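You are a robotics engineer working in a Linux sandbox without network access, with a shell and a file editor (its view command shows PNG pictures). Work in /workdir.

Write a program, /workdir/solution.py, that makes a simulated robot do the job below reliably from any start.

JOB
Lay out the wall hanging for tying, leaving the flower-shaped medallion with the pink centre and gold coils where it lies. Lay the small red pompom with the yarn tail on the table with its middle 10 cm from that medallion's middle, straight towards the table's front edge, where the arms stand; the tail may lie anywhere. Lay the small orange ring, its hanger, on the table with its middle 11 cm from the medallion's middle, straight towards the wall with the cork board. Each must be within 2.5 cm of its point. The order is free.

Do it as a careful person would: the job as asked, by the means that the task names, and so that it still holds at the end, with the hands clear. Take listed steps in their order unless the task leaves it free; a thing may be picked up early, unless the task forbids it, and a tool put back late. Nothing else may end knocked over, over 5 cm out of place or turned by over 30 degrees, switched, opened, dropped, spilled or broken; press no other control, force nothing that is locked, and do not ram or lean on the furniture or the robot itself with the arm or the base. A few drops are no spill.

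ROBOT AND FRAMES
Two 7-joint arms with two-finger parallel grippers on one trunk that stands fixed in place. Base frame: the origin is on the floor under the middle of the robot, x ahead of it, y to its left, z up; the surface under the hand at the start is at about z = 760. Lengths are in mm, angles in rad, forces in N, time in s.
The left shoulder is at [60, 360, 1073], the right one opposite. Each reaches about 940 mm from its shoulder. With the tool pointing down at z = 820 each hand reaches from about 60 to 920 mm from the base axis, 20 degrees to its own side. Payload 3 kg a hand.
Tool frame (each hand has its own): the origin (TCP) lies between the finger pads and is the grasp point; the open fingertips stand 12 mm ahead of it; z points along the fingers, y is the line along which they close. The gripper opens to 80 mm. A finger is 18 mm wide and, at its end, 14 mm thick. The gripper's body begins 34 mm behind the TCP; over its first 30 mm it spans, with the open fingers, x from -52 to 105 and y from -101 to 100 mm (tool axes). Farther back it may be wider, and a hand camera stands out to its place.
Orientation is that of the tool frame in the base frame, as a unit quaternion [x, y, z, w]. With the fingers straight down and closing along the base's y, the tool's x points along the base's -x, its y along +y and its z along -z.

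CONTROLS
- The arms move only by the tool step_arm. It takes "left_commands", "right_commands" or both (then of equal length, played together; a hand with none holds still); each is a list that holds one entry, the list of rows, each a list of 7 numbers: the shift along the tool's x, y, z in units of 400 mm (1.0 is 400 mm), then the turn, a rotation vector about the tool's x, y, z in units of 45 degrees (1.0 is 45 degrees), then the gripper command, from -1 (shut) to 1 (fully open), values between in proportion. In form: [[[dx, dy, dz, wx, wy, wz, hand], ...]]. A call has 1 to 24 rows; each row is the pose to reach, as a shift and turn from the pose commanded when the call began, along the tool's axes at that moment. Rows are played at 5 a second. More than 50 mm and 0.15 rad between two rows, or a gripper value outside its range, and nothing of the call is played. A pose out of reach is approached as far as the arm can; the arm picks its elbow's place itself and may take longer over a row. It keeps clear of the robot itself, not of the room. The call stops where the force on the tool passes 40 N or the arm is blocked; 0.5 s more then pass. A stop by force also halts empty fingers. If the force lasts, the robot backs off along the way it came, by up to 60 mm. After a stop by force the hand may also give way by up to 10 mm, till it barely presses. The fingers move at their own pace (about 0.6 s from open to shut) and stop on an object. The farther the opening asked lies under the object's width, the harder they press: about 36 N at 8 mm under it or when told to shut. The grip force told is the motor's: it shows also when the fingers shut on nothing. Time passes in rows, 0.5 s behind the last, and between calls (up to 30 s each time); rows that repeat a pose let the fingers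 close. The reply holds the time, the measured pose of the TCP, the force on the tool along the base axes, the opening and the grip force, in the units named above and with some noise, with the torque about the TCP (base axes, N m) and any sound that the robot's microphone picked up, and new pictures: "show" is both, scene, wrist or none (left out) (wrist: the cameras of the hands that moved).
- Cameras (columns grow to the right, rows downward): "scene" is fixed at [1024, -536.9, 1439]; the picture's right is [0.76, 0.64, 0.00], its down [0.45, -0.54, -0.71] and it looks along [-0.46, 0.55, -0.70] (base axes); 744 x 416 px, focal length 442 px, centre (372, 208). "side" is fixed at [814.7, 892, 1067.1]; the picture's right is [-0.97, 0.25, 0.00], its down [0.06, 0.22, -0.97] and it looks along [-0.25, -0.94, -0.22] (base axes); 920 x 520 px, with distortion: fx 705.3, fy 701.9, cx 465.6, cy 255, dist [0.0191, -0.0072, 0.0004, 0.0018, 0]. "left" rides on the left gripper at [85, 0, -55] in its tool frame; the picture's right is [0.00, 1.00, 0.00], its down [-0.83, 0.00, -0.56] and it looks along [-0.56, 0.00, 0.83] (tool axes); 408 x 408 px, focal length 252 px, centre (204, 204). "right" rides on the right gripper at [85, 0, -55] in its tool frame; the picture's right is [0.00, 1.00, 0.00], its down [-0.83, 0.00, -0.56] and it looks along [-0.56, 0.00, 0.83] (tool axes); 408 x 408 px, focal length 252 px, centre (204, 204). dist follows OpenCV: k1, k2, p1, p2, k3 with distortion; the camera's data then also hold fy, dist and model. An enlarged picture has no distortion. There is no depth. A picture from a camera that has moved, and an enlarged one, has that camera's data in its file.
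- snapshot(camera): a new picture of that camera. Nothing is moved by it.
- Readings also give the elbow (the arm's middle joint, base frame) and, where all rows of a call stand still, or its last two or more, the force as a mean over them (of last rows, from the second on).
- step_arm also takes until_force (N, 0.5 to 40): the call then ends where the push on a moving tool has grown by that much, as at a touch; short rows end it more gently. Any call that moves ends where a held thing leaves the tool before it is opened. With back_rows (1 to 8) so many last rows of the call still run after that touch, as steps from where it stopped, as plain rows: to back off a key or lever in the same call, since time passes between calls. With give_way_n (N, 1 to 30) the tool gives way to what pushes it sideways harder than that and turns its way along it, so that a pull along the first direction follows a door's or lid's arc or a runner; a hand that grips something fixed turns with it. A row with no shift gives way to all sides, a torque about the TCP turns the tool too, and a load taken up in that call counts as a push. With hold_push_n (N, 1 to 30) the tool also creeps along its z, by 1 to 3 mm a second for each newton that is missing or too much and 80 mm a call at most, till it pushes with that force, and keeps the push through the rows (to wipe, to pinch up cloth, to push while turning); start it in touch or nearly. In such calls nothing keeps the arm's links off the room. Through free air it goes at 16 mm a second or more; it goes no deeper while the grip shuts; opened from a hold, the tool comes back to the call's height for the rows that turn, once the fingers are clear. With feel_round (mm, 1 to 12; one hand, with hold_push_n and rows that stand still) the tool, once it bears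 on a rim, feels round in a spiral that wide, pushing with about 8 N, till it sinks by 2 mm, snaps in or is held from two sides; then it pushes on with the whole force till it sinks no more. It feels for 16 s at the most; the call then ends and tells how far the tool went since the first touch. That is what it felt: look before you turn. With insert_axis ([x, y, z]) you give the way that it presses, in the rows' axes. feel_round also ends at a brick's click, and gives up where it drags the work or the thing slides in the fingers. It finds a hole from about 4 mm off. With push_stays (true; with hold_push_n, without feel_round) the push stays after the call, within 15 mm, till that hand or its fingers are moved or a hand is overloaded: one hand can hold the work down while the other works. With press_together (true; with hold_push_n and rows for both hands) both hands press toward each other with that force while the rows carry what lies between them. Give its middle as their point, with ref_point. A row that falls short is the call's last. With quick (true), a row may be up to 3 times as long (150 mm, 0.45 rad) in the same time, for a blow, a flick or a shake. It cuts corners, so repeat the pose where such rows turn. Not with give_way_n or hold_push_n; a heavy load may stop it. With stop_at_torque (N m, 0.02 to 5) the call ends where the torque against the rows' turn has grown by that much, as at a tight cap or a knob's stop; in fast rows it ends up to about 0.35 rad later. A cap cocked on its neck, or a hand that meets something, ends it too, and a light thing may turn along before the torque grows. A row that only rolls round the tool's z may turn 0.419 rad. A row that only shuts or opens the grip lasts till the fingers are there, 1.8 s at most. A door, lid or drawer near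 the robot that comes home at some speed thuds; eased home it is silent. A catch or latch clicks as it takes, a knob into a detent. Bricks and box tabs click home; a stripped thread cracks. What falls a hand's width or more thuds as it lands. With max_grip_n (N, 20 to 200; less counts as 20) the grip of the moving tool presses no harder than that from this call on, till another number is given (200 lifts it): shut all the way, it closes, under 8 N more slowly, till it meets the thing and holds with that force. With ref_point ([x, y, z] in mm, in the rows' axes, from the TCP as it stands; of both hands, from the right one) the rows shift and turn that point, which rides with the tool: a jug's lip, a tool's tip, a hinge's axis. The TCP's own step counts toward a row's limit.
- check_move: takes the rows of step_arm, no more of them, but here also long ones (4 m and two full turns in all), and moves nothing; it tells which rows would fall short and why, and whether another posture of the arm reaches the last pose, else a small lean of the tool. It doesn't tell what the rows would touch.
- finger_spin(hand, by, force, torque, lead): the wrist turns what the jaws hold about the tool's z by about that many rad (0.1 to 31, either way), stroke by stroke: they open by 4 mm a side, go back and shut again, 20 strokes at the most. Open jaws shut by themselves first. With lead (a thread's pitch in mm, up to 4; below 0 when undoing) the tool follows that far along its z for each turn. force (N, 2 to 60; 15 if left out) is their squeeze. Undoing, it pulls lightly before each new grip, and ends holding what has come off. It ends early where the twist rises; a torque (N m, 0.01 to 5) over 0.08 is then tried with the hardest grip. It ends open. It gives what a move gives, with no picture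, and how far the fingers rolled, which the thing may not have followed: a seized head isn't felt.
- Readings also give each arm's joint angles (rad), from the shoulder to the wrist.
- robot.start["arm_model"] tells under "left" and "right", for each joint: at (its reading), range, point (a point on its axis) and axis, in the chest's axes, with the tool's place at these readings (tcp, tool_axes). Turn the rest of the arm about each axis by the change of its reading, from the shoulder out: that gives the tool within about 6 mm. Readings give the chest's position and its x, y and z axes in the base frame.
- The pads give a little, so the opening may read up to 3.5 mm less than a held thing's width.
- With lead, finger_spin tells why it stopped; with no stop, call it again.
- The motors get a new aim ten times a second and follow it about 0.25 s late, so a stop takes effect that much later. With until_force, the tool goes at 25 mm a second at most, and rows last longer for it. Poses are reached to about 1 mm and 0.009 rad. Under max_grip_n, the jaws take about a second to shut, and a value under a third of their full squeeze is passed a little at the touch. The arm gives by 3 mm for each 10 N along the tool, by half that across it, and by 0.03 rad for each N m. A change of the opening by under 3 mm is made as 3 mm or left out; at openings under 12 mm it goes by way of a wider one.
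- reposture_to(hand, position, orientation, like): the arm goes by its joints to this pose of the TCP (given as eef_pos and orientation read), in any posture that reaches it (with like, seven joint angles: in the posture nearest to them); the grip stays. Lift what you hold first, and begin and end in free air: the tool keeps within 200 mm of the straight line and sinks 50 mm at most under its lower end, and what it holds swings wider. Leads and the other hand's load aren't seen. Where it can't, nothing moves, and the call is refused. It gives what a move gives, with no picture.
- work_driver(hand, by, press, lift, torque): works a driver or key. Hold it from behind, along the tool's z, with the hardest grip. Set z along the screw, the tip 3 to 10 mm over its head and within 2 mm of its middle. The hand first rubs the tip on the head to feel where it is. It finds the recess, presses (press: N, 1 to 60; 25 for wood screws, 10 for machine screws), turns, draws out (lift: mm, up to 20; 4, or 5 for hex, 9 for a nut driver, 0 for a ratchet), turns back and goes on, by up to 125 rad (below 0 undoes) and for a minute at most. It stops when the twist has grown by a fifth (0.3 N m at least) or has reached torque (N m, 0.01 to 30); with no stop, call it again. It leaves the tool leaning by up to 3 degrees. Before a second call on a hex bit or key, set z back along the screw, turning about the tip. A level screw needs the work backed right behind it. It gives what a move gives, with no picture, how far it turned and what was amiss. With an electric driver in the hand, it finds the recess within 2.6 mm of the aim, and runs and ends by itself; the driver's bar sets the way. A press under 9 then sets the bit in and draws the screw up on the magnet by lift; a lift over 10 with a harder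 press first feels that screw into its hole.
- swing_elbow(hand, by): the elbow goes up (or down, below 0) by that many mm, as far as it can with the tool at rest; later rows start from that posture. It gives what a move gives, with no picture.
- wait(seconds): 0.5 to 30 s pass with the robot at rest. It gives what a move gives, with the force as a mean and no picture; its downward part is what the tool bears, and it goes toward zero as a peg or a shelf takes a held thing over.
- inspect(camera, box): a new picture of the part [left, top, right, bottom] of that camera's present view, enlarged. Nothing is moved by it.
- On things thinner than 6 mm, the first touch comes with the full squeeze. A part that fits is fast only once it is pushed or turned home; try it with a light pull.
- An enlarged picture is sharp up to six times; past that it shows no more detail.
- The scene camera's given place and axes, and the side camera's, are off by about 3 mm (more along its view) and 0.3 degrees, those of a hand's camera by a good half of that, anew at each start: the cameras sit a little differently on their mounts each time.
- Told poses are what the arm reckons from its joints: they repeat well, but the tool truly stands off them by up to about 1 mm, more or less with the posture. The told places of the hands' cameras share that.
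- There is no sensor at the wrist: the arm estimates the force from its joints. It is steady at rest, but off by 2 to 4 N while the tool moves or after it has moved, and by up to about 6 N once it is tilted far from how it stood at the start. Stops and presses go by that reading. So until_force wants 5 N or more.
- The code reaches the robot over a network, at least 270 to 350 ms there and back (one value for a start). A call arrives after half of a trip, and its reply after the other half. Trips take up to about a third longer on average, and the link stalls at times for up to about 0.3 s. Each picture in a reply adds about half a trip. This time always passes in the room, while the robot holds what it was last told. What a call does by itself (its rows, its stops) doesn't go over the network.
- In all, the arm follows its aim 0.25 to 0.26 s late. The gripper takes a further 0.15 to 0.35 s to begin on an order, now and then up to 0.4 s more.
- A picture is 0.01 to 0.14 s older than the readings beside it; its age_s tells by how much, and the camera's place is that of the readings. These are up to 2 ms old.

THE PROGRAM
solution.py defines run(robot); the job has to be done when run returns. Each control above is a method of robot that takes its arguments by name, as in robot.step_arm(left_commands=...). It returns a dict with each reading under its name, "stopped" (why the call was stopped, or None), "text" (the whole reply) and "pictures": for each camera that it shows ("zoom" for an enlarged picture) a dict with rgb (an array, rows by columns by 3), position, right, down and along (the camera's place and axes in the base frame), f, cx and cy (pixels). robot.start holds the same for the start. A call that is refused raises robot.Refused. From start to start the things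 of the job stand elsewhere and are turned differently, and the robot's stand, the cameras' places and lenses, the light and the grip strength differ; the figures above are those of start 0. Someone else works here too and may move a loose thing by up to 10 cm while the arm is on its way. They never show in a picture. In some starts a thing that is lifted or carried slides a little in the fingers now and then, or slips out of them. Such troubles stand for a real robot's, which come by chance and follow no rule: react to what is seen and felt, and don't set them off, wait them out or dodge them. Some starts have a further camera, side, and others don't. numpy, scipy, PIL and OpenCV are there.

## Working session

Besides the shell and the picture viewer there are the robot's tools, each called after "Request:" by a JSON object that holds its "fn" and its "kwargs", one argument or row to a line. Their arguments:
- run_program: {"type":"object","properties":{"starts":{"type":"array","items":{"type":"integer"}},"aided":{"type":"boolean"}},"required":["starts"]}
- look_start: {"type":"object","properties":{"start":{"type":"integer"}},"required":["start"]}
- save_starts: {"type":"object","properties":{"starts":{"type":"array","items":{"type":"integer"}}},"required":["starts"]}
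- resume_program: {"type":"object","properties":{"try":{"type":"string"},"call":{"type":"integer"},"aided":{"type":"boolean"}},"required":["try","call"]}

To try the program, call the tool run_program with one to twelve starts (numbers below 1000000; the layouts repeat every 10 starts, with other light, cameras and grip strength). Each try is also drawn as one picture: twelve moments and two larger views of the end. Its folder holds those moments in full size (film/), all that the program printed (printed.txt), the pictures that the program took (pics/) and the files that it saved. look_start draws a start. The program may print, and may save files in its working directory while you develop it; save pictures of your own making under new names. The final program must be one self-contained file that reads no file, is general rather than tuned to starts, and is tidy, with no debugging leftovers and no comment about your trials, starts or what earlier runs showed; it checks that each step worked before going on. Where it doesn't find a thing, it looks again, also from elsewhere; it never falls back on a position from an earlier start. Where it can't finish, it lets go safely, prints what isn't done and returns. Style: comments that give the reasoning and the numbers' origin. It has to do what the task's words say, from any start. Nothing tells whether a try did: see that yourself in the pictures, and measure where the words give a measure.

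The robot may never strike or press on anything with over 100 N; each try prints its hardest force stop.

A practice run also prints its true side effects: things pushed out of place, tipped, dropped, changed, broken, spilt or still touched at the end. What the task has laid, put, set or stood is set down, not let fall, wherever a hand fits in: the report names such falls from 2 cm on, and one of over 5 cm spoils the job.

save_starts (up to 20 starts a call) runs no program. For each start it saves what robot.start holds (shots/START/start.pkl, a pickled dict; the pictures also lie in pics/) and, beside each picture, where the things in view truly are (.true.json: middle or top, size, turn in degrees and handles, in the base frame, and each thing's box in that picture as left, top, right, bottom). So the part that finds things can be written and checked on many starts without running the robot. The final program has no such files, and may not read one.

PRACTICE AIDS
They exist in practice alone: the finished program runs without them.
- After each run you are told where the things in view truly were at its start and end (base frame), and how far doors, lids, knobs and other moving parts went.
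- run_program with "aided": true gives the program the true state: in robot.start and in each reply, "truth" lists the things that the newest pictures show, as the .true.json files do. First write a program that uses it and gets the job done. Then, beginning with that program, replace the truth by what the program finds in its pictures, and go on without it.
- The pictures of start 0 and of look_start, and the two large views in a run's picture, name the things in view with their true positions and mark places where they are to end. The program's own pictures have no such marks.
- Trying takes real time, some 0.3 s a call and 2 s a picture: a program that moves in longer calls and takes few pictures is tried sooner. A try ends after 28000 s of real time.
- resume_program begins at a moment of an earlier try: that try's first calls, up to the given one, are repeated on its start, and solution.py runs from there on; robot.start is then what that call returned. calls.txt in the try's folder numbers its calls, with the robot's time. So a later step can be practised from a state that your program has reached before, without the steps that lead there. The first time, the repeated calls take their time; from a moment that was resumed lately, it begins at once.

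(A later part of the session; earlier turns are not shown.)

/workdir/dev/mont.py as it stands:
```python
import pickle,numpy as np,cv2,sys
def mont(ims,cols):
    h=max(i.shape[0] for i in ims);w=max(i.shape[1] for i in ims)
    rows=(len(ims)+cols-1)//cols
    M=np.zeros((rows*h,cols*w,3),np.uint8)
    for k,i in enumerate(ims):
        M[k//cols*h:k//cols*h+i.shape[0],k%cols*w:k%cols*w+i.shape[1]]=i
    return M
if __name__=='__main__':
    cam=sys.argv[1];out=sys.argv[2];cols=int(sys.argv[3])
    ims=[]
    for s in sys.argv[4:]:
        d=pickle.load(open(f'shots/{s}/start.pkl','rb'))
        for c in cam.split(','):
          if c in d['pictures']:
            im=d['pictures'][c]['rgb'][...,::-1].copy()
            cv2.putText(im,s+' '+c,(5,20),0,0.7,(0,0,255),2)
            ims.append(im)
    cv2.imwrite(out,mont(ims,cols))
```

View /workdir/dev/m1.png

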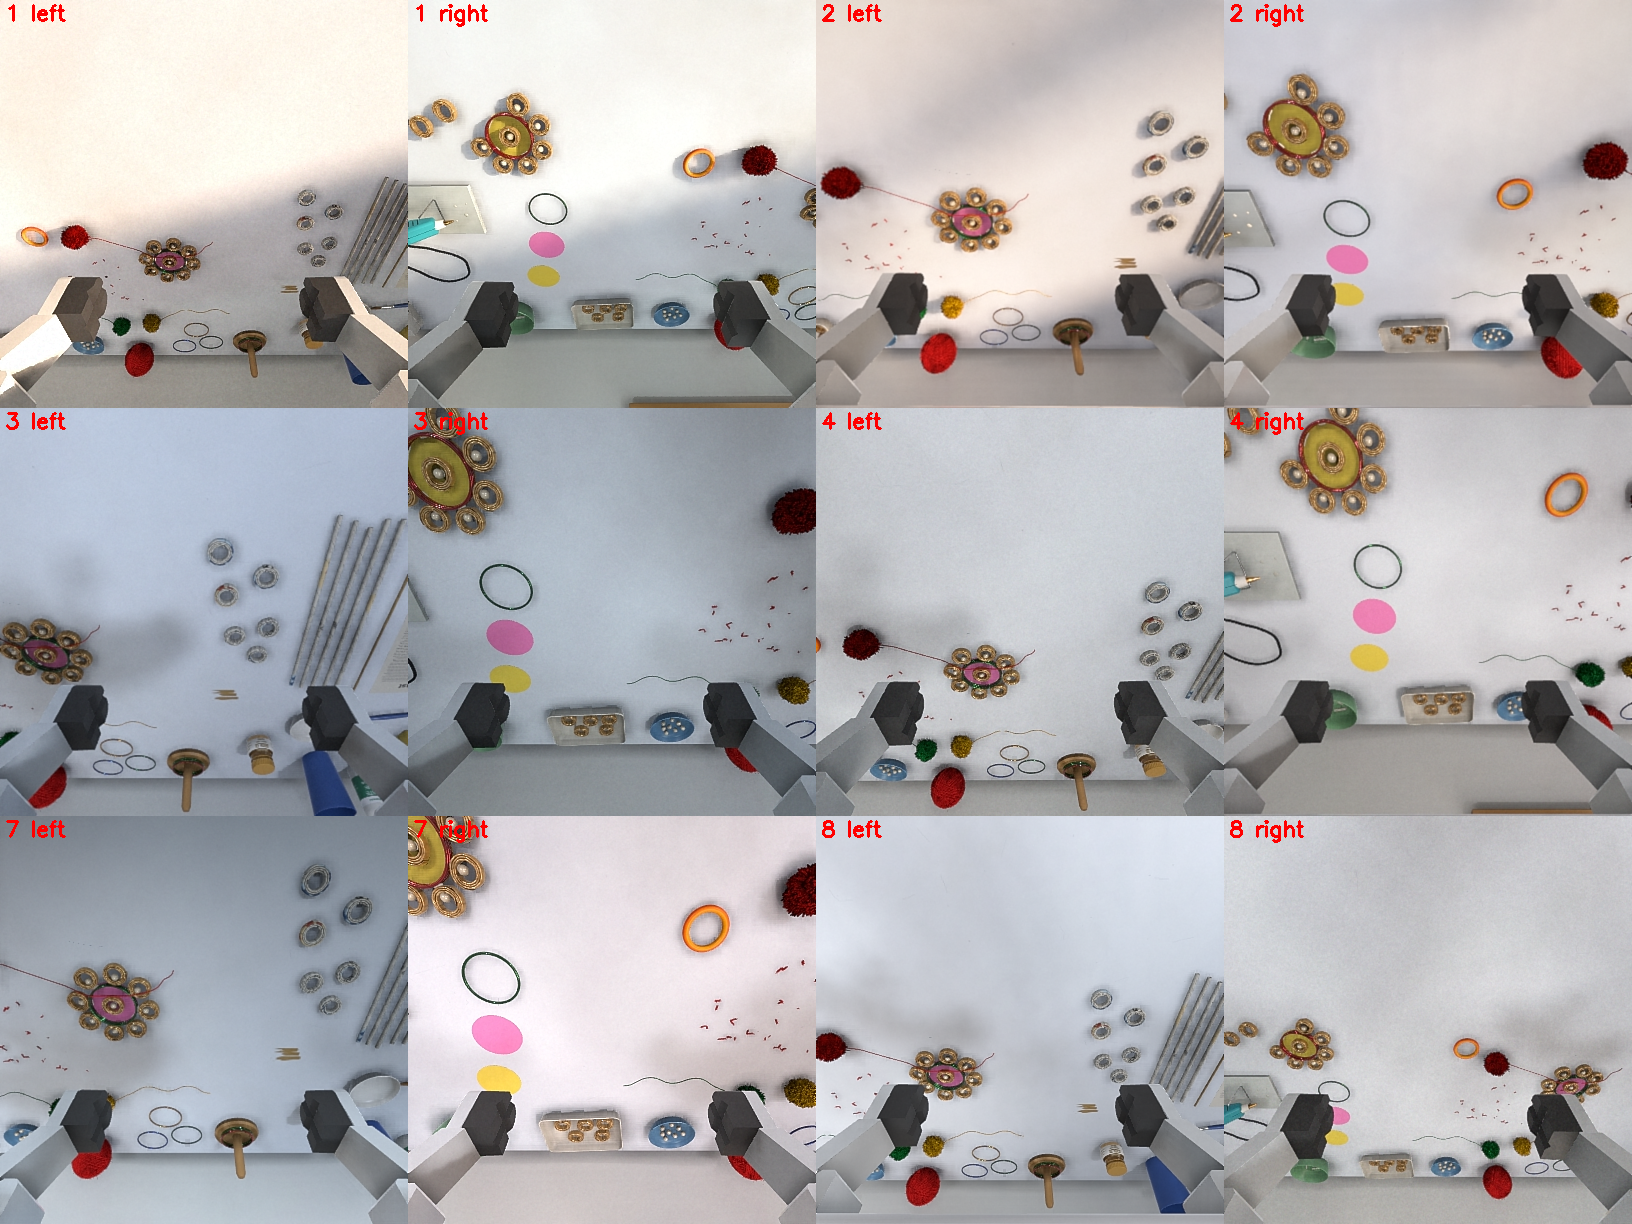

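View /workdir/dev/m2.png

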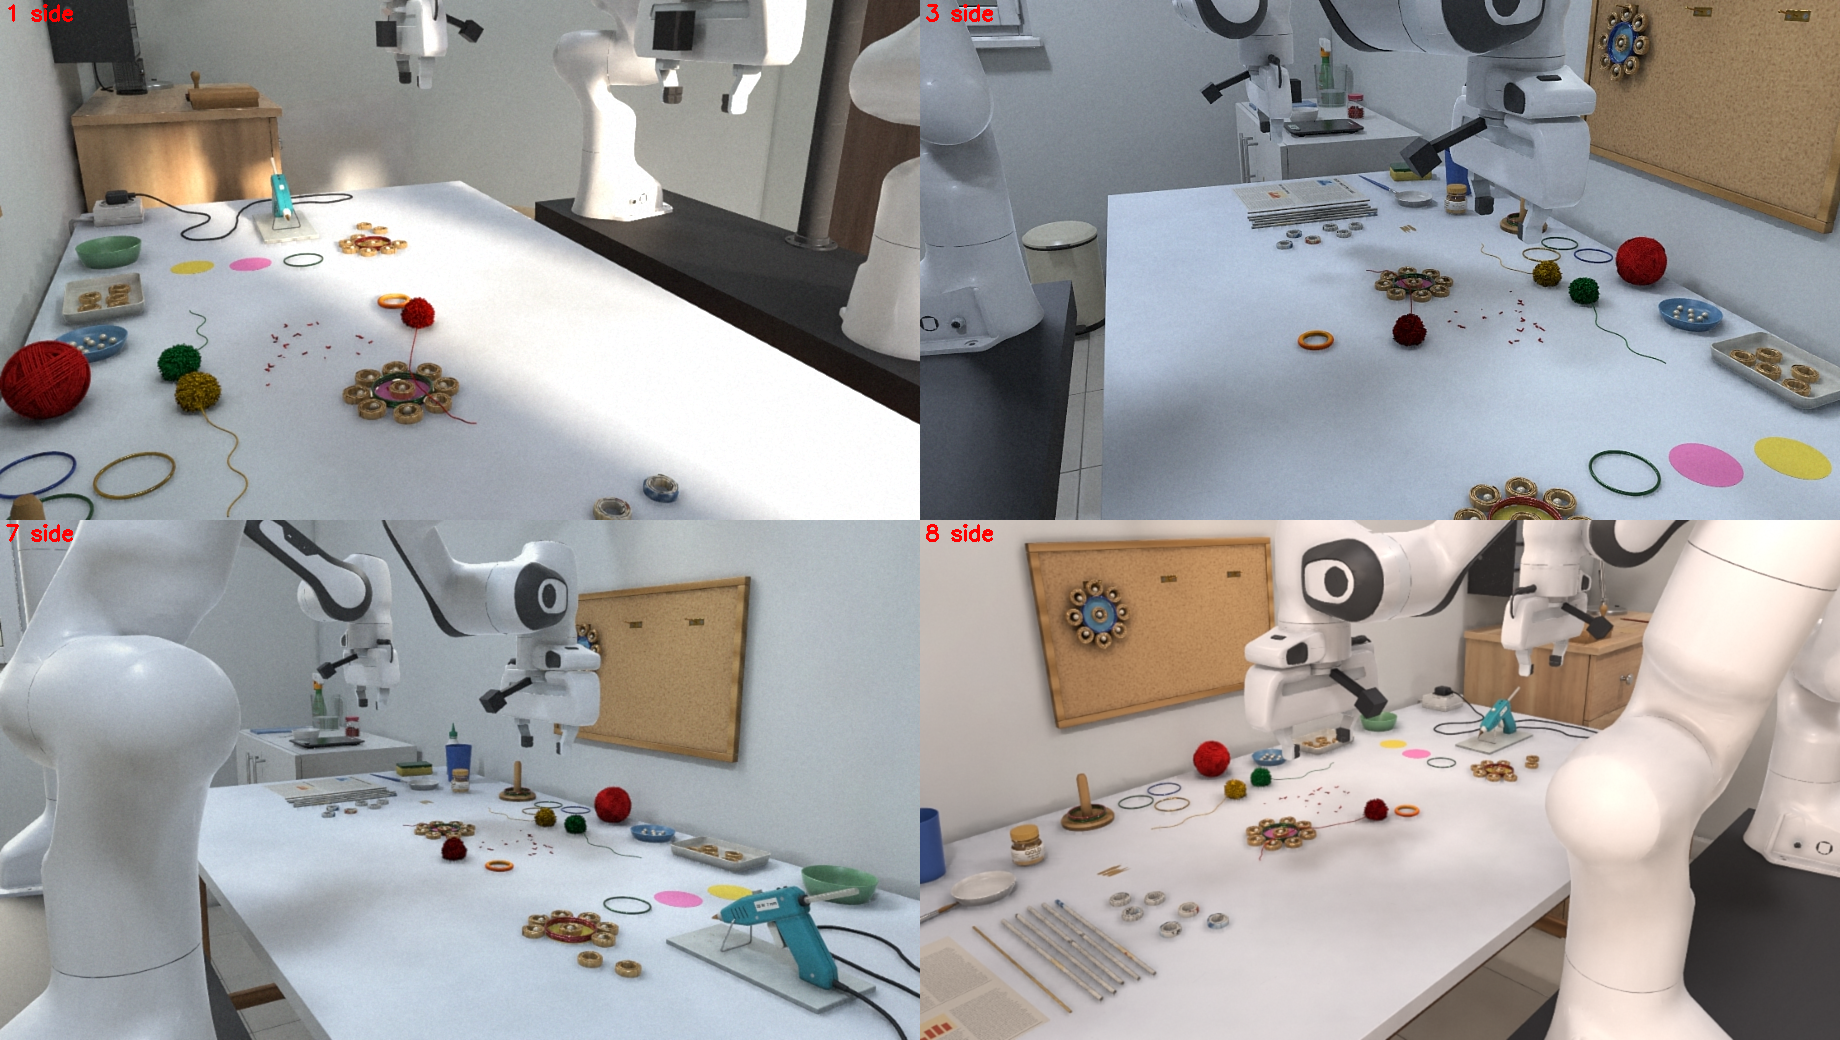

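```bash
cd /workdir; cat > solution.py <<'E'
import numpy as np, pickle
from scipy.spatial.transform import Rotation as Rot
LOG=[]
def down(yaw): return Rot.from_euler('z',yaw)*Rot.from_quat([0,1,0,0])
class A:
    def __init__(s,robot): s.r=robot; s.st=robot.start; s.g={'left':1.0,'right':1.0}; s.truth={}; s.note(robot.start)
    def note(s,r):
        s.st={**s.st,**r}
        for t in r.get('truth') or []:
            s.truth[t['name']]=t
        if r.get('pictures'):
            LOG.append({k:v for k,v in r.items() if k!='arm_model'})
    def pose(s,h): return np.array(s.st[h+'_eef_pos']),Rot.from_quat(s.st[h+'_orientation'])
    def move(s,h,p,yaw,step=35,show='none',hold=1,**kw):
        p0,R0=s.pose(h); d=R0.inv().apply(np.array(p)-p0); w=(R0.inv()*down(yaw)).as_rotvec()
        n=int(max(1,np.ceil(np.linalg.norm(d)/step),np.ceil(np.linalg.norm(w)/0.13)))
        if n>22:
            s.move(h,(p0+p)/2,yaw,step); return s.move(h,p,yaw,step,show,hold,**kw)
        rows=[[*(d*min(k/n,1)/400),*(w*min(k/n,1)/(np.pi/4)),s.g[h]] for k in range(1,n+1+hold)]
        if show!='none': kw['show']=show
        r=s.r.step_arm(**{h+'_commands':[[[float(x) for x in q] for q in rows]]},**kw); s.note(r)
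        print('move',h,np.round(p,1),'->',r[h+'_eef_pos'],r[h+'_orientation'],'F',r[h+'_force'],'w',r[h+'_width'],r['stopped'],'t',r['time'])
        return r
    def grip(s,h,mm,**kw):
        s.g[h]=mm/40-1
        r=s.r.step_arm(**{h+'_commands':[[[0,0,0,0,0,0,s.g[h]]]*3]},show='wrist',**kw); s.note(r)
        print('grip',mm,r[h+'_width'],r[h+'_gripper_force'],r[h+'_force'],r['time']); return r
    def c(s,n): return np.array(s.truth[n]['centre'])
def run(robot):
    print(type(robot.start.get('truth')), str(robot.start.get('truth'))[:300])
    a=A(robot)
    r=a.move('right',[450,-450,1000],0); print(r['text'])
    m=a.c('bangle medallion')
    a.move('left',[m[0],m[1],900],0,show='both')
    for name,goal,zg,op in (('pompom',m[:2]+[-100,0],776,60),('craft ring',m[:2]+[110,0],773.5,72)):
        p=a.c(name)
        a.move('left',[p[0],p[1],880],0,show='wrist')
        p=a.c(name);print(name,p)
        a.grip('left',op)
        a.move('left',[p[0],p[1],820],0,show='wrist')
        p=a.c(name);print(name,p)
        a.move('left',[p[0],p[1],zg],0,step=10,show='both')
        r=a.grip('left',0,max_grip_n=20); print(r['text']); print(a.truth[name])
        a.move('left',[p[0],p[1],zg+35],0,step=12,show='both'); print(a.truth[name])
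        a.move('left',[goal[0],goal[1],zg+35],0,step=20,show='both'); print(a.truth[name])
        a.move('left',[goal[0],goal[1],zg+0.5],0,step=8,show='wrist'); print(a.truth[name])
        a.grip('left',op); print(a.truth[name])
        a.move('left',[goal[0],goal[1],880],0,step=20,show='both'); print(a.truth[name],a.truth['bangle medallion'])
    r=a.move('left',[m[0],m[1],930],0,show='both')
    r=robot.inspect(camera='left',box=[100,100,300,300]); print(r['text'],{k:(v if k!='rgb' else v.shape) for k,v in r['pictures']['zoom'].items()}); a.note(r)
    r=robot.snapshot(camera='side'); a.note(r); print(r['text'])
    pickle.dump(LOG,open('log.pkl','wb'))
E
```

```text
(no output)
```

Request:
{"fn": "run_program", "kwargs": {
  "starts": [0],
  "aided": true
}}

```text
start 0: the program ran to its end; ended at 59 s after 26 calls; force stops 0; side effects: none; picture: runs/002_start0/film.png
truly, at the start (base frame, mm): pompom middle [654.0, 16.0, 775.0]; craft table top [705.0, 50.0, 760.0], turned -90.0 degrees; craft ring middle [575.0, -229.0, 764.0], turned -20.0 degrees; half-made medallion middle [621.0, -345.0, 765.0], turned -90.0 degrees; plain paper coil middle [575.0, 430.0, 764.0], turned 62.0 degrees; red yarn tail middle [696.0, 155.0, 765.0]; plain paper coil middle [630.0, 440.0, 764.0], turned -20.0 degrees; gold paper coil middle [585.0, -425.0, 764.0], turned -10.0 degrees; bangle medallion middle [729.0, 185.0, 765.0], turned -90.0 degrees; plain paper coil middle [605.0, 485.0, 764.0], turned -157.0 degrees; glass bangle middle [750.0, -310.0, 762.0], turned -25.0 degrees; plain paper coil middle [695.0, 455.0, 764.0], turned 3.0 degrees; gold paper coil middle [605.0, -465.0, 764.0], turned -42.0 degrees; plain paper coil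 middle [680.0, 498.0, 764.0], turned -24.0 degrees; plain paper coil middle [730.0, 490.0, 764.0], turned -3.0 degrees; card disc middle [835.0, -325.0, 760.0], turned -90.0 degrees
truly, at the end (base frame, mm): pompom middle [654.0, 16.0, 775.0]; craft table top [705.0, 50.0, 760.0], turned -90.0 degrees; craft ring middle [839.0, 185.0, 764.0], turned -20.0 degrees; bangle medallion middle [729.0, 185.0, 765.0], turned -90.0 degrees; yarn trimming middle [742.0, 172.0, 762.0], turned -90.0 degrees; red yarn tail middle [696.0, 155.0, 765.0]; yarn trimming middle [737.0, 28.0, 761.0], turned -90.0 degrees; yarn trimming middle [858.0, 76.0, 761.0], turned -90.0 degrees; yarn trimming middle [853.0, 66.0, 761.0], turned -90.0 degrees; yellow yarn tail middle [913.0, 233.0, 762.0]; pompom middle [934.0, 125.0, 774.0]; yarn trimming middle [810.0, -9.0, 761.0], turned -90.0 degrees; gold paper coil middle [585.0, -425.0, 764.0], turned -10.0 degrees; gold paper coil middle [605.0, -465.0, 764.0], turned -42.0 degrees; pompom middle [951.0, 49.0, 776.0]; half-made medallion middle [621.0, -345.0, 765.0], turned -90.0 degrees
truly, parts that move: hot glue stick slides from 0 (shut) to 55 (open) mm: 0 at the start, 0 to 0 on the way, 0 at the end
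orientation: [0.001, 1.0, 0.0, 0.0]
right_force: [-0.6, 1.0, 1.3]
right_mean force: [-0.58, 1.0, 1.3]
right_ft_torque: [-0.04, -0.19, 0.06]
right_width: 79.9
right_gripper_force: 0.1
right_joint angles: [-0.026, -0.358, -0.202, 2.641, -0.094, 0.853, -0.152]
right_elbow: [25.0, -376.0, 1397.0]
left joints allow a turn about the tool's z of: [4.712, -1.222]
chest position: [-0.0, -0.1, 1073.0]
chest axes: [[1.0, 0.0, 0.0], [0.0, 1.0, 0.0], [0.0, 0.0, 1.0]]
{'name': 'craft ring', 'centre': [575.0, -228.0, 764.0], 'size': [49.0, 48.0, 7.0], 'yaw': -20.0, 'tilt': 0, 'foot_top_z': [760.0, 767.0]}
move left [ 575.  -229.   808.5] -> [574.5, -229.7, 808.5] [0.0, 1.0, 0.001, -0.001] F [-0.5, -0.3, -1.0] w 47.5 None t 41.4
{'name': 'craft ring', 'centre': [575.0, -230.0, 799.0], 'size': [49.0, 48.0, 7.0], 'yaw': -20.0, 'tilt': 0, 'foot_top_z': [795.0, 802.0]}
move left [706.8 -22.3 808.5] -> [707.9, -22.5, 809.1] [0.002, 1.0, -0.002, 0.004] F [-0.1, -0.8, -0.5] w 47.5 None t 45.3
move left [839.  185.  808.5] -> [838.5, 185.2, 808.9] [-0.002, 1.0, 0.001, 0.001] F [0.0, -0.4, -0.7] w 47.5 None t 48.9
{'name': 'craft ring', 'centre': [838.0, 185.0, 799.0], 'size': [49.0, 48.0, 7.0], 'yaw': -20.0, 'tilt': 0, 'foot_top_z': [795.0, 803.0]}
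move left [839. 185. 774.] -> [839.2, 185.1, 774.1] [0.003, 1.0, 0.001, 0.0] F [-0.7, -0.3, 0.7] w 47.5 None t 51.2
{'name': 'craft ring', 'centre': [839.0, 185.0, 764.0], 'size': [49.0, 48.0, 7.0], 'yaw': -20.0, 'tilt': 0, 'foot_top_z': [760.0, 768.0]}
grip 72 72.6 0.1 [-0.7, -0.3, 0.8] 53.0
{'name': 'craft ring', 'centre': [839.0, 185.0, 764.0], 'size': [49.0, 48.0, 7.0], 'yaw': -20.0, 'tilt': 0, 'foot_top_z': [760.0, 767.0]}
move left [839. 185. 880.] -> [839.2, 184.8, 880.3] [-0.002, 1.0, 0.001, 0.0] F [-0.6, -0.2, 0.5] w 72.6 None t 55.4
{'name': 'craft ring', 'centre': [839.0, 185.0, 764.0], 'size': [49.0, 48.0, 7.0], 'yaw': -20.0, 'tilt': 0, 'foot_top_z': [760.0, 767.0]} {'name': 'bangle medallion', 'centre': [729.0, 185.0, 765.0], 'size': [127.0, 124.0, 10.0], 'yaw': -90.0, 'tilt': 0, 'foot_top_z': [760.0, 770.0]}
move left [729. 185. 930.] -> [728.8, 185.0, 930.6] [0.003, 1.0, -0.002, 0.0] F [0.5, -0.6, 1.3] w 72.6 None t 57.6
2.04 times; it has an f, cx and cy of its own {'position': array([643.6, 185.3, 985.6]), 'right': array([ 0.0062,  1.    , -0.0026]), 'down': array([ 0.8276, -0.0037,  0.5613]), 'along': array([ 0.5613, -0.0056, -0.8276]), 'f': 514.9, 'cx': 212.2, 'cy': 212.2, 'age_s': 0.044, 'rgb': (408, 408, 3)}
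taken
```

```bash
cd /workdir; ls runs/002_start0 runs/002_start0/*/ | head -90; grep -v '^\(left\|right\|chest\)' runs/002_start0/printed.txt | cut -c1-220 | head -40; cat runs/002_start0/calls.txt | head -8 | cut -c1-200
```

```text
runs/002_start0:
calls.txt
film
film.png
log.pkl
pics
printed.txt
solution.py

runs/002_start0/film/:
00_0s.png
01_5s.png
02_10s.png
03_17s.png
04_20s.png
05_28s.png
06_33s.png
07_37s.png
08_41s.png
09_55s.png
10_58s.png
11_59s.png

runs/002_start0/pics/:
000_left.json
000_left.png
000_right.json
000_right.png
000_scene.json
000_scene.png
000_side.json
000_side.png
002_left.json
002_left.png
002_scene.json
002_scene.png
003_left.json
003_left.png
004_left.json
004_left.png
005_left.json
005_left.png
007_left.json
007_left.png
007_scene.json
007_scene.png
008_left.json
008_left.png
009_left.json
009_left.png
009_scene.json
009_scene.png
010_left.json
010_left.png
010_scene.json
010_scene.png
011_left.json
011_left.png
012_left.json
012_left.png
013_left.json
013_left.png
013_scene.json
013_scene.png
014_left.json
014_left.png
015_left.json
015_left.png
017_left.json
017_left.png
018_left.json
018_left.png
018_scene.json
018_scene.png
019_left.json
019_left.png
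020_left.json
020_left.png
020_scene.json
020_scene.png
022_left.json
022_left.png
022_scene.json
022_scene.png
023_left.json
023_left.png
024_left.json
024_left.png
025_left.json
025_left.png
<class 'list'> [{'name': 'pompom', 'centre': [654.0, 16.0, 775.0], 'corners': [[673.0, 12.0, 777.0], [660.0, 35.0, 778.0], [636.0, 21.0, 780.0], [654.0, -2.0, 773.0]], 'top_z': 792.0}, {'name': 'craft table', 'top': [705
move right [ 450 -450 1000] -> [449.5, -449.6, 1000.2] [0.001, 1.0, 0.0, 0.001] F [-1.8, 1.2, -0.4] w 79.9 None t 2.5
time: 2.5
move left [729. 185. 900.] -> [728.8, 185.1, 899.8] [0.0, 1.0, 0.0, -0.001] F [-1.3, -0.5, 0.4] w 79.9 None t 5.0
move left [951.  49. 880.] -> [831.5, 122.5, 890.9] [0.0, 1.0, -0.001, 0.001] F [-0.7, -0.7, -0.2] w 79.9 None t 7.2
pompom [951.  49. 776.]
grip 60 60.1 0.0 [-0.4, -0.4, -0.6] 9.2
move left [951.  49. 820.] -> [831.6, 122.6, 890.7] [0.0, 1.0, -0.001, 0.001] F [-0.5, -0.4, -0.5] w 60.1 None t 10.4
pompom [951.  49. 776.]
move left [951.  49. 776.] -> [831.5, 122.5, 889.8] [0.0, 1.0, -0.001, 0.001] F [-0.6, -0.5, -0.9] w 60.1 None t 11.5
grip 0 0.0 20.0 [-0.7, -0.7, -0.9] 15.5
time: 15.5
{'name': 'pompom', 'centre': [951.0, 49.0, 776.0], 'corners': [[964.0, 35.0, 776.0], [955.0, 65.0, 779.0], [933.0, 53.0, 767.0], [946.0, 31.0, 778.0]], 'top_z': 792.0}
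move left [951.  49. 811.] -> [831.2, 121.2, 888.6] [0.0, 1.0, -0.001, 0.001] F [-0.3, 0.1, -0.6] w 0.0 None t 16.6
{'name': 'pompom', 'centre': [951.0, 49.0, 776.0], 'corners': [[964.0, 35.0, 776.0], [955.0, 65.0, 779.0], [933.0, 53.0, 767.0], [946.0, 31.0, 778.0]], 'top_z': 792.0}
move left [629. 185. 811.] -> [628.8, 185.3, 811.2] [0.0, 1.0, -0.001, 0.001] F [0.1, -0.9, 0.1] w 0.0 None t 20.4
{'name': 'pompom', 'centre': [654.0, 16.0, 775.0], 'corners': [[673.0, 12.0, 777.0], [660.0, 35.0, 778.0], [636.0, 21.0, 780.0], [654.0, -2.0, 773.0]], 'top_z': 792.0}
move left [629.  185.  776.5] -> [629.3, 185.1, 776.5] [0.0, 1.0, 0.0, 0.001] F [-0.5, -0.2, 0.3] w 0.0 None t 22.8
{'name': 'pompom', 'centre': [934.0, 125.0, 774.0], 'corners': [[952.0, 126.0, 772.0], [934.0, 144.0, 772.0], [916.0, 126.0, 772.0], [933.0, 107.0, 783.0]], 'top_z': 794.0}
grip 60 60.1 0.1 [-0.8, -0.7, -0.6] 25.2
{'name': 'pompom', 'centre': [934.0, 125.0, 774.0], 'corners': [[952.0, 126.0, 772.0], [934.0, 144.0, 772.0], [916.0, 126.0, 772.0], [933.0, 107.0, 783.0]], 'top_z': 794.0}
move left [629. 185. 880.] -> [628.5, 185.7, 880.1] [0.0, 1.0, -0.001, 0.003] F [-0.6, -0.8, -0.3] w 60.1 None t 27.6
{'name': 'pompom', 'centre': [934.0, 125.0, 774.0], 'corners': [[952.0, 126.0, 772.0], [934.0, 144.0, 772.0], [916.0, 126.0, 772.0], [933.0, 107.0, 783.0]], 'top_z': 794.0} {'name': 'bangle medallion', 'centre': [729.0, 
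move left [ 575. -229.  880.] -> [575.6, -229.3, 879.8] [-0.001, 1.0, 0.001, 0.0] F [-1.1, -1.0, 0.1] w 60.1 None t 31.3
craft ring [ 575. -229.  764.]
grip 72 71.9 0.1 [-1.4, -1.1, 0.2] 33.1
move left [ 575. -229.  820.] -> [574.9, -228.7, 820.0] [-0.001, 1.0, -0.002, -0.004] F [0.1, -1.0, -0.2] w 71.9 None t 34.6
craft ring [ 575. -229.  764.]
move left [ 575.  -229.   773.5] -> [575.0, -228.4, 773.6] [-0.001, 1.0, 0.001, -0.001] F [-1.7, -1.4, 0.1] w 71.9 None t 36.8
grip 0 47.5 17.3 [-1.9, -0.2, 0.3] 39.7
time: 39.7
{'name': 'craft ring', 'centre': [575.0, -228.0, 764.0], 'size': [49.0, 48.0, 7.0], 'yaw': -20.0, 'tilt': 0, 'foot_top_z': [760.0, 767.0]}
move left [ 575.  -229.   808.5] -> [574.5, -229.7, 808.5] [0.0, 1.0, 0.001, -0.001] F [-0.5, -0.3, -1.0] w 47.5 None t 41.4
{'name': 'craft ring', 'centre': [575.0, -230.0, 799.0], 'size': [49.0, 48.0, 7.0], 'yaw': -20.0, 'tilt': 0, 'foot_top_z': [795.0, 802.0]}
move left [706.8 -22.3 808.5] -> [707.9, -22.5, 809.1] [0.002, 1.0, -0.002, 0.004] F [-0.1, -0.8, -0.5] w 47.5 None t 45.3
move left [839.  185.  808.5] -> [838.5, 185.2, 808.9] [-0.002, 1.0, 0.001, 0.001] F [0.0, -0.4, -0.7] w 47.5 None t 48.9
{'name': 'craft ring', 'centre': [838.0, 185.0, 799.0], 'size': [49.0, 48.0, 7.0], 'yaw': -20.0, 'tilt': 0, 'foot_top_z': [795.0, 803.0]}
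move left [839. 185. 774.] -> [839.2, 185.1, 774.1] [0.003, 1.0, 0.001, 0.0] F [-0.7, -0.3, 0.7] w 47.5 None t 51.2
{'name': 'craft ring', 'centre': [839.0, 185.0, 764.0], 'size': [49.0, 48.0, 7.0], 'yaw': -20.0, 'tilt': 0, 'foot_top_z': [760.0, 768.0]}
grip 72 72.6 0.1 [-0.7, -0.3, 0.8] 53.0
1 2.5 s step_arm
2 5.0 s step_arm
3 7.2 s step_arm
4 9.2 s step_arm
5 10.4 s step_arm
6 11.5 s step_arm
7 15.5 s step_arm
8 16.6 s step_arm
```

View /workdir/runs/002_start0/film.png

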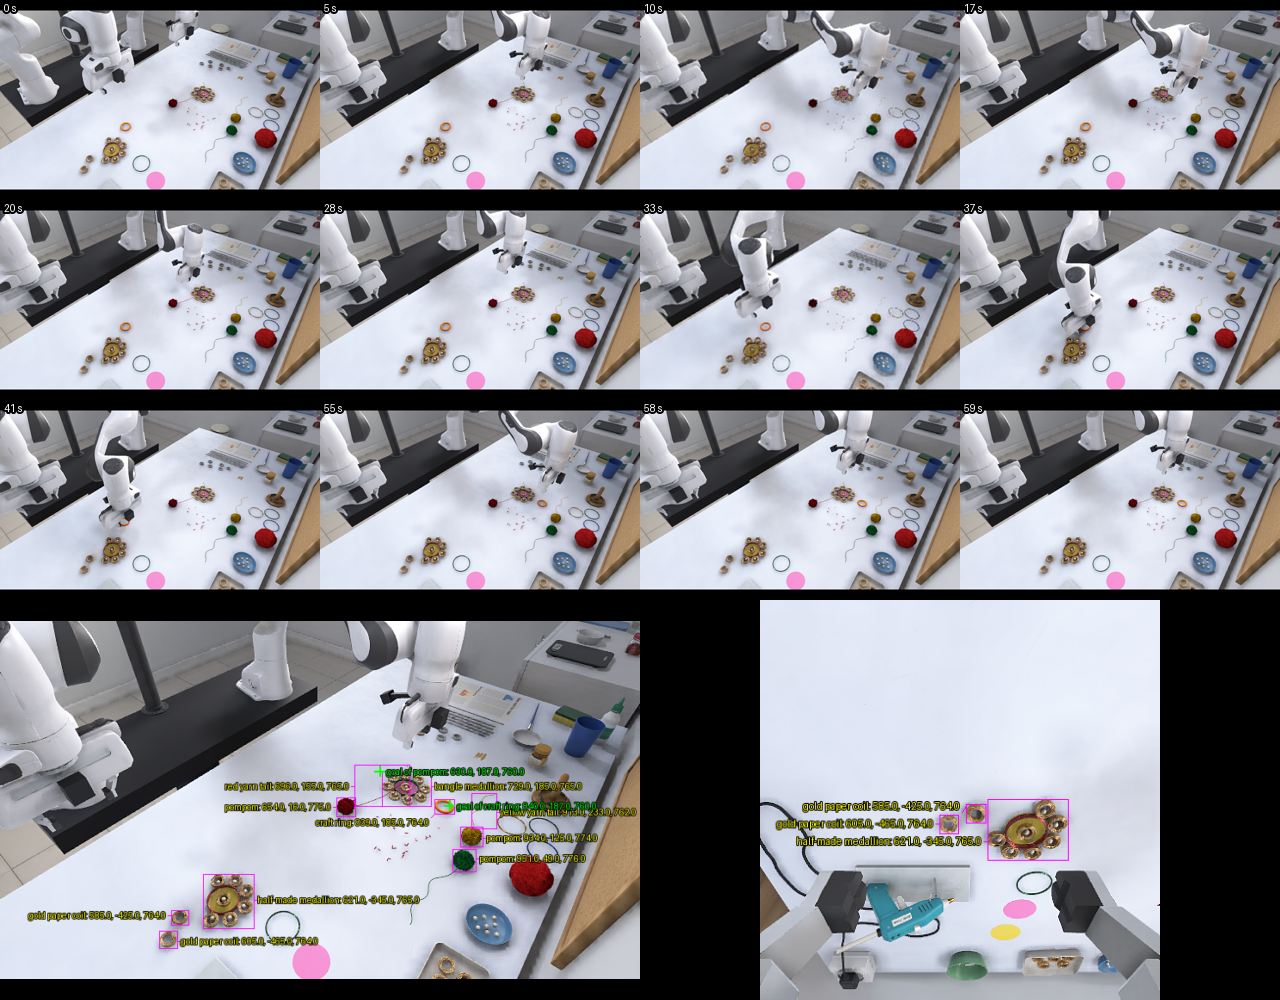

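```bash
cd /workdir; python3 - <<'E'
s=open('solution.py').read()
s=s.replace("""            s.truth[t['name']]=t
""","""            if t['name']=='pompom' and t['centre'][0]>850: continue
            s.truth[t['name']]=t
""")
s=s.replace("print(type(robot.start.get('truth')), str(robot.start.get('truth'))[:300])\n    ","")
s=s.replace("; print(r['text'])","")
s=s.replace("m=a.c('bangle medallion')","a.move('left',[680,200,950],0,show='both'); m=a.c('bangle medallion')")
s=s.replace("    pickle.dump(","""    r=robot.check_move(left_commands=[[[-0.5,0,0,0,0,0,1]]]); print({k:v for k,v in r.items()})
    pickle.dump(""")
open('solution.py','w').write(s)
E
```

```text
(no output)
```

Request:
{"fn": "run_program", "kwargs": {
  "starts": [0,8],
  "aided": true
}}

```text
start 0: the program ran to its end; ended at 63 s after 28 calls; force stops 0; side effects: none; picture: runs/003_start0/film.png
truly, at the start (base frame, mm): pompom middle [654.0, 16.0, 775.0]; craft table top [705.0, 50.0, 760.0], turned -90.0 degrees; craft ring middle [575.0, -229.0, 764.0], turned -20.0 degrees; half-made medallion middle [621.0, -345.0, 765.0], turned -90.0 degrees; plain paper coil middle [575.0, 430.0, 764.0], turned 62.0 degrees; red yarn tail middle [696.0, 155.0, 765.0]; plain paper coil middle [630.0, 440.0, 764.0], turned -20.0 degrees; gold paper coil middle [585.0, -425.0, 764.0], turned -10.0 degrees; bangle medallion middle [729.0, 185.0, 765.0], turned -90.0 degrees; plain paper coil middle [605.0, 485.0, 764.0], turned -157.0 degrees; glass bangle middle [750.0, -310.0, 762.0], turned -25.0 degrees; plain paper coil middle [695.0, 455.0, 764.0], turned 3.0 degrees; gold paper coil middle [605.0, -465.0, 764.0], turned -42.0 degrees; plain paper coil middle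 [680.0, 498.0, 764.0], turned -24.0 degrees; plain paper coil middle [730.0, 490.0, 764.0], turned -3.0 degrees; card disc middle [835.0, -325.0, 760.0], turned -90.0 degrees
truly, at the end (base frame, mm): pompom middle [629.0, 184.0, 775.0]; craft table top [705.0, 50.0, 760.0], turned -90.0 degrees; craft ring middle [839.0, 185.0, 764.0], turned -20.0 degrees; bangle medallion middle [729.0, 185.0, 765.0], turned -90.0 degrees; yarn trimming middle [742.0, 172.0, 762.0], turned -90.0 degrees; red yarn tail middle [684.0, 173.0, 766.0]; yarn trimming middle [737.0, 28.0, 761.0], turned -90.0 degrees; yarn trimming middle [858.0, 76.0, 761.0], turned -90.0 degrees; yarn trimming middle [853.0, 66.0, 761.0], turned -90.0 degrees; yellow yarn tail middle [913.0, 233.0, 762.0]; pompom middle [934.0, 125.0, 774.0]; yarn trimming middle [810.0, -9.0, 761.0], turned -90.0 degrees; gold paper coil middle [585.0, -425.0, 764.0], turned -10.0 degrees; gold paper coil middle [605.0, -465.0, 764.0], turned -42.0 degrees; pompom middle [951.0, 49.0, 776.0]; half-made medallion middle [621.0, -345.0, 765.0], turned -90.0 degrees
truly, parts that move: hot glue stick slides from 0 (shut) to 55 (open) mm: 0 at the start, 0 to 0 on the way, 0 at the end
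4.0 mm and 0.0 rad; no clear posture reaches the last pose from here)', 'truth': [{'name': 'pompom', 'centre': [629.0, 184.0, 775.0], 'corners': [[647.0, 178.0, 777.0], [637.0, 203.0, 778.0], [611.0, 192.0, 780.0], [627.0, 166.0, 773.0]], 'top_z': 792.0}, {'name': 'craft table', 'top': [705.0, 50.0, 760.0], 'size': [600.0, 340.0], 'yaw': -90.0}, {'name': 'craft ring', 'centre': [839.0, 185.0, 764.0], 'size': [49.0, 48.0, 7.0], 'yaw': -20.0, 'tilt': 0, 'foot_top_z': [760.0, 767.0]}, {'name': 'bangle medallion', 'centre': [729.0, 185.0, 765.0], 'size': [127.0, 124.0, 10.0], 'yaw': -90.0, 'tilt': 0, 'foot_top_z': [760.0, 770.0]}, {'name': 'yarn trimming', 'centre': [742.0, 172.0, 762.0], 'size': [5.0, 3.0, 2.0], 'yaw': -90.0, 'tilt': 0, 'foot_top_z': [761.0, 763.0]}, {'name': 'red yarn tail', 'centre': [684.0, 173.0, 766.0], 'corners': [[702.0, 128.0, 764.0], [697.0, 256.0, 775.0], [637.0, 202.0, 767.0], [671.0, 121.0, 761.0]], 'top_z': 775.0}, {'name': 'yarn trimming', 'centre': [737.0, 28.0, 761.0], 'size': [10.0, 7.0, 2.0], 'yaw': -90.0, 'tilt': 0, 'foot_top_z': [760.0, 762.0]}, {'name': 'yarn trimming', 'centre': [858.0, 76.0, 761.0], 'size': [5.0, 5.0, 3.0], 'yaw': -90.0, 'tilt': 0, 'foot_top_z': [760.0, 763.0]}, {'name': 'yarn trimming', 'centre': [853.0, 66.0, 761.0], 'size': [8.0, 6.0, 2.0], 'yaw': -90.0, 'tilt': 0, 'foot_top_z': [760.0, 762.0]}, {'name': 'yellow yarn tail', 'centre': [913.0, 233.0, 762.0], 'corners': [[934.0, 144.0, 772.0], [920.0, 324.0, 761.0], [920.0, 324.0, 761.0], [934.0, 144.0, 772.0]], 'top_z': 772.0}, {'name': 'pompom', 'centre': [934.0, 125.0, 774.0], 'corners': [[952.0, 126.0, 772.0], [934.0, 144.0, 772.0], [916.0, 126.0, 772.0], [933.0, 107.0, 783.0]], 'top_z': 794.0}, {'name': 'yarn trimming', 'centre': [810.0, -9.0, 761.0], 'size': [8.0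, 11.0, 2.0], 'yaw': -90.0, 'tilt': 0, 'foot_top_z': [760.0, 762.0]}, {'name': 'gold paper coil', 'centre': [585.0, -425.0, 764.0], 'size': [30.0, 29.0, 8.0], 'yaw': -10.0, 'tilt': 0, 'foot_top_z': [760.0, 768.0]}, {'name': 'gold paper coil', 'centre': [605.0, -465.0, 764.0], 'size': [30.0, 29.0, 8.0], 'yaw': -42.0, 'tilt': 0, 'foot_top_z': [760.0, 768.0]}, {'name': 'pompom', 'centre': [951.0, 49.0, 776.0], 'corners': [[964.0, 35.0, 776.0], [955.0, 65.0, 779.0], [933.0, 53.0, 767.0], [946.0, 31.0, 778.0]], 'top_z': 792.0}, {'name': 'half-made medallion', 'centre': [621.0, -345.0, 765.0], 'size': [121.0, 118.0, 10.0], 'yaw': -90.0, 'tilt': 0, 'foot_top_z': [760.0, 770.0]}], 'pictures': {}}

start 8: the program ran to its end; ended at 62 s after 27 calls; force stops 0; side effects: none; picture: runs/003_start8/film.png
truly, at the start (base frame, mm): pompom middle [654.0, 66.0, 775.0]; craft table top [705.0, 100.0, 760.0], turned -90.0 degrees; craft ring middle [627.0, 10.0, 764.0], turned -10.0 degrees; plain paper coil middle [575.0, 480.0, 764.0], turned 62.0 degrees; plain paper coil middle [630.0, 490.0, 764.0], turned -20.0 degrees; plain paper coil middle [605.0, 535.0, 764.0], turned -157.0 degrees; plain paper coil middle [695.0, 505.0, 764.0], turned 3.0 degrees; red yarn tail middle [696.0, 205.0, 765.0]; plain paper coil middle [680.0, 548.0, 764.0], turned -23.0 degrees; bangle medallion middle [729.0, 235.0, 765.0], turned -90.0 degrees; newspaper tube middle [666.0, 602.0, 763.0], turned 0.0 degrees; plain paper coil middle [730.0, 540.0, 764.0], turned -3.0 degrees; newspaper tube middle [671.0, 620.0, 763.0], turned 0.0 degrees; newspaper tube middle [678.0, 637.0, 763.0], turned 0.0 degrees; newspaper tube middle [669.0, 654.0, 763.0], turned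 1.0 degrees; half-made medallion middle [621.0, -295.0, 765.0], turned -90.0 degrees
truly, at the end (base frame, mm): pompom middle [628.0, 234.0, 775.0]; craft table top [705.0, 100.0, 760.0], turned -90.0 degrees; craft ring middle [840.0, 233.0, 764.0], turned -28.0 degrees; bangle medallion middle [729.0, 235.0, 765.0], turned -90.0 degrees; yarn trimming middle [742.0, 222.0, 762.0], turned -90.0 degrees; red yarn tail middle [685.0, 225.0, 766.0]; yarn trimming middle [737.0, 78.0, 761.0], turned -90.0 degrees; yarn trimming middle [858.0, 126.0, 761.0], turned -90.0 degrees; yarn trimming middle [853.0, 116.0, 761.0], turned -90.0 degrees; yellow yarn tail middle [913.0, 283.0, 762.0]; yarn trimming middle [828.0, 69.0, 761.0], turned -90.0 degrees; pompom middle [934.0, 175.0, 774.0]; yarn trimming middle [810.0, 41.0, 761.0], turned -90.0 degrees; gold paper coil middle [585.0, -375.0, 764.0], turned -10.0 degrees; gold paper coil middle [605.0, -415.0, 764.0], turned -42.0 degrees; pompom middle [951.0, 99.0, 776.0]
truly, parts that move: hot glue stick slides from 0 (shut) to 55 (open) mm: 0 at the start, 0 to 0 on the way, 0 at the end; glue gun trigger turns from 0 (shut) to 17 (open) degrees: -0 at the start, -0 to -0 on the way, -0 at the end
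ort by 74.0 mm and 0.0 rad; no clear posture reaches the last pose from here)', 'truth': [{'name': 'pompom', 'centre': [628.0, 234.0, 775.0], 'corners': [[646.0, 228.0, 777.0], [637.0, 253.0, 778.0], [611.0, 242.0, 780.0], [626.0, 216.0, 773.0]], 'top_z': 792.0}, {'name': 'craft table', 'top': [705.0, 100.0, 760.0], 'size': [600.0, 340.0], 'yaw': -90.0}, {'name': 'craft ring', 'centre': [840.0, 233.0, 764.0], 'size': [49.0, 48.0, 7.0], 'yaw': -28.0, 'tilt': 0, 'foot_top_z': [760.0, 767.0]}, {'name': 'bangle medallion', 'centre': [729.0, 235.0, 765.0], 'size': [127.0, 124.0, 10.0], 'yaw': -90.0, 'tilt': 0, 'foot_top_z': [760.0, 770.0]}, {'name': 'yarn trimming', 'centre': [742.0, 222.0, 762.0], 'size': [5.0, 3.0, 2.0], 'yaw': -90.0, 'tilt': 0, 'foot_top_z': [761.0, 763.0]}, {'name': 'red yarn tail', 'centre': [685.0, 225.0, 766.0], 'corners': [[705.0, 181.0, 767.0], [688.0, 306.0, 773.0], [637.0, 252.0, 767.0], [671.0, 174.0, 761.0]], 'top_z': 773.0}, {'name': 'yarn trimming', 'centre': [737.0, 78.0, 761.0], 'size': [10.0, 7.0, 2.0], 'yaw': -90.0, 'tilt': 0, 'foot_top_z': [760.0, 762.0]}, {'name': 'yarn trimming', 'centre': [858.0, 126.0, 761.0], 'size': [5.0, 5.0, 3.0], 'yaw': -90.0, 'tilt': 0, 'foot_top_z': [760.0, 763.0]}, {'name': 'yarn trimming', 'centre': [853.0, 116.0, 761.0], 'size': [8.0, 6.0, 2.0], 'yaw': -90.0, 'tilt': 0, 'foot_top_z': [760.0, 762.0]}, {'name': 'yellow yarn tail', 'centre': [913.0, 283.0, 762.0], 'corners': [[934.0, 194.0, 772.0], [920.0, 374.0, 761.0], [920.0, 374.0, 761.0], [934.0, 194.0, 772.0]], 'top_z': 772.0}, {'name': 'yarn trimming', 'centre': [828.0, 69.0, 761.0], 'size': [9.0, 7.0, 2.0], 'yaw': -90.0, 'tilt': 0, 'foot_top_z': [760.0, 762.0]}, {'name': 'pompom', 'centre': [934.0, 175.0, 774.0], 'corners': [[952.0, 176.0, 772.0], [934.0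, 194.0, 772.0], [916.0, 176.0, 772.0], [933.0, 157.0, 783.0]], 'top_z': 794.0}, {'name': 'yarn trimming', 'centre': [810.0, 41.0, 761.0], 'size': [8.0, 11.0, 2.0], 'yaw': -90.0, 'tilt': 0, 'foot_top_z': [760.0, 762.0]}, {'name': 'gold paper coil', 'centre': [585.0, -375.0, 764.0], 'size': [30.0, 29.0, 8.0], 'yaw': -10.0, 'tilt': 0, 'foot_top_z': [760.0, 768.0]}, {'name': 'gold paper coil', 'centre': [605.0, -415.0, 764.0], 'size': [30.0, 29.0, 8.0], 'yaw': -42.0, 'tilt': 0, 'foot_top_z': [760.0, 768.0]}, {'name': 'pompom', 'centre': [951.0, 99.0, 776.0], 'corners': [[964.0, 85.0, 776.0], [955.0, 115.0, 779.0], [933.0, 104.0, 767.0], [946.0, 81.0, 778.0]], 'top_z': 792.0}], 'pictures': {}}
```

```bash
cd /workdir; grep  '^\(move\|grip\)' runs/003_start8/printed.txt | cut -c1-170 | head -40; tail -1 runs/003_start8/printed.txt | cut -c1-330; cat > dev/runmont.py <<'E'
import sys,glob,cv2,os
sys.path.insert(0,'/workdir/dev')
from mont import mont
run,pat,cols,scale=sys.argv[1],sys.argv[2],int(sys.argv[3]),float(sys.argv[4])
fs=sorted(f for p in pat.split(',') for f in glob.glob(f'/workdir/runs/{run}/pics/*{p}.png'))
if len(sys.argv)>5: a,b=int(sys.argv[5]),int(sys.argv[6]); fs=[f for f in fs if a<=int(os.path.basename(f)[:3])<=b]
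ims=[]
for f in fs:
    im=cv2.imread(f); im=cv2.resize(im,None,fx=scale,fy=scale,interpolation=cv2.INTER_AREA); cv2.putText(im,os.path.basename(f)[:-4],(3,14),0,0.5,(255,0,0),1); ims.append(im)
cv2.imwrite('/workdir/dev/m1.png',mont(ims,cols))
E
python3 dev/runmont.py 003_start8 left 5 0.8 3 30
```

```text
move right [ 450 -450 1000] -> [450.2, -449.7, 999.9] [0.0, 1.0, 0.0, 0.0] F [-0.7, 0.0, 0.2] w 80.0 None t 3.5
move left [680 200 950] -> [679.5, 200.2, 950.3] [0.0, 1.0, 0.0, 0.0] F [-0.1, 0.1, -0.2] w 80.0 None t 6.8
move left [729. 235. 900.] -> [729.3, 234.6, 900.2] [0.0, 1.0, 0.001, 0.0] F [0.6, 0.6, -1.1] w 80.0 None t 9.5
move left [654.  66. 880.] -> [653.8, 66.0, 879.8] [0.0, 1.0, 0.001, 0.0] F [0.4, -0.4, -0.1] w 80.0 None t 12.0
grip 60 60.0 0.1 [0.5, -0.2, 0.0] 13.9
move left [654.  66. 820.] -> [654.3, 65.8, 819.8] [0.0, 1.0, 0.001, -0.001] F [-0.1, 0.1, 0.4] w 60.0 None t 15.5
move left [654.  66. 776.] -> [654.7, 65.7, 778.7] [0.0, 1.0, -0.006, 0.001] F [-1.2, 1.3, 4.8] w 59.8 None t 17.6
grip 0 6.8 23.2 [0.5, 0.0, 1.1] 21.5
move left [654.  66. 811.] -> [654.3, 66.3, 810.6] [0.0, 1.0, 0.0, 0.001] F [0.0, -0.2, 0.2] w 6.6 None t 23.3
move left [629. 235. 811.] -> [628.6, 234.6, 811.6] [0.0, 1.0, 0.002, -0.004] F [0.3, -1.2, -0.9] w 6.6 None t 26.4
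move left [629.  235.  776.5] -> [629.2, 235.6, 777.4] [0.001, 1.0, -0.001, 0.002] F [-0.7, 0.2, 1.4] w 6.8 None t 28.7
grip 60 60.0 0.1 [-0.6, -0.1, 0.3] 31.2
move left [629. 235. 880.] -> [629.2, 234.3, 880.2] [0.0, 1.0, -0.001, 0.002] F [0.2, 1.5, -0.2] w 60.0 None t 33.6
move left [624.  17. 880.] -> [624.3, 16.9, 879.1] [-0.002, 1.0, 0.002, -0.001] F [0.3, -1.2, 1.0] w 60.0 None t 36.4
grip 72 72.0 0.0 [0.4, -1.1, 1.1] 38.4
move left [624.  17. 820.] -> [624.0, 17.1, 819.0] [0.004, 1.0, -0.001, -0.001] F [0.7, 0.5, 0.7] w 72.0 None t 39.9
move left [624.   17.  773.5] -> [624.0, 16.5, 774.7] [-0.002, 1.0, -0.002, -0.001] F [-0.3, 0.3, 0.5] w 72.0 None t 42.0
grip 0 47.5 17.1 [-0.5, 0.2, 0.5] 44.7
move left [624.   17.  808.5] -> [624.1, 17.7, 808.0] [-0.002, 1.0, 0.003, -0.002] F [0.2, 0.3, -0.9] w 47.5 None t 46.5
move left [839.  235.  808.5] -> [839.0, 234.6, 809.9] [0.0, 1.0, 0.0, 0.005] F [0.5, 0.0, -0.7] w 47.1 None t 51.5
move left [839. 235. 774.] -> [839.1, 234.4, 774.8] [0.0, 1.0, -0.001, 0.001] F [0.4, 0.3, 3.1] w 47.1 None t 53.9
grip 72 72.1 0.2 [-0.1, 0.4, 0.3] 55.8
move left [839. 235. 880.] -> [838.7, 234.5, 880.3] [0.0, 1.0, -0.001, 0.001] F [-0.3, 0.7, -0.6] w 72.1 None t 58.2
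move left [729. 235. 930.] -> [728.6, 235.1, 929.9] [0.0, 1.0, 0.004, 0.002] F [0.9, 1.1, -0.7] w 72.1 None t 60.3
{'stopped': None, 'text': 'left hand would fall short: row 1 (row 1: the arm is stretched; short by 74.0 mm and 0.0 rad; no clear posture reaches the last pose from here)', 'left hand would fall short': 'row 1 (row 1: the arm is stretched; short by 74.0 mm and 0.0 rad; no clear posture reaches the last pose from here)', 'truth':
```

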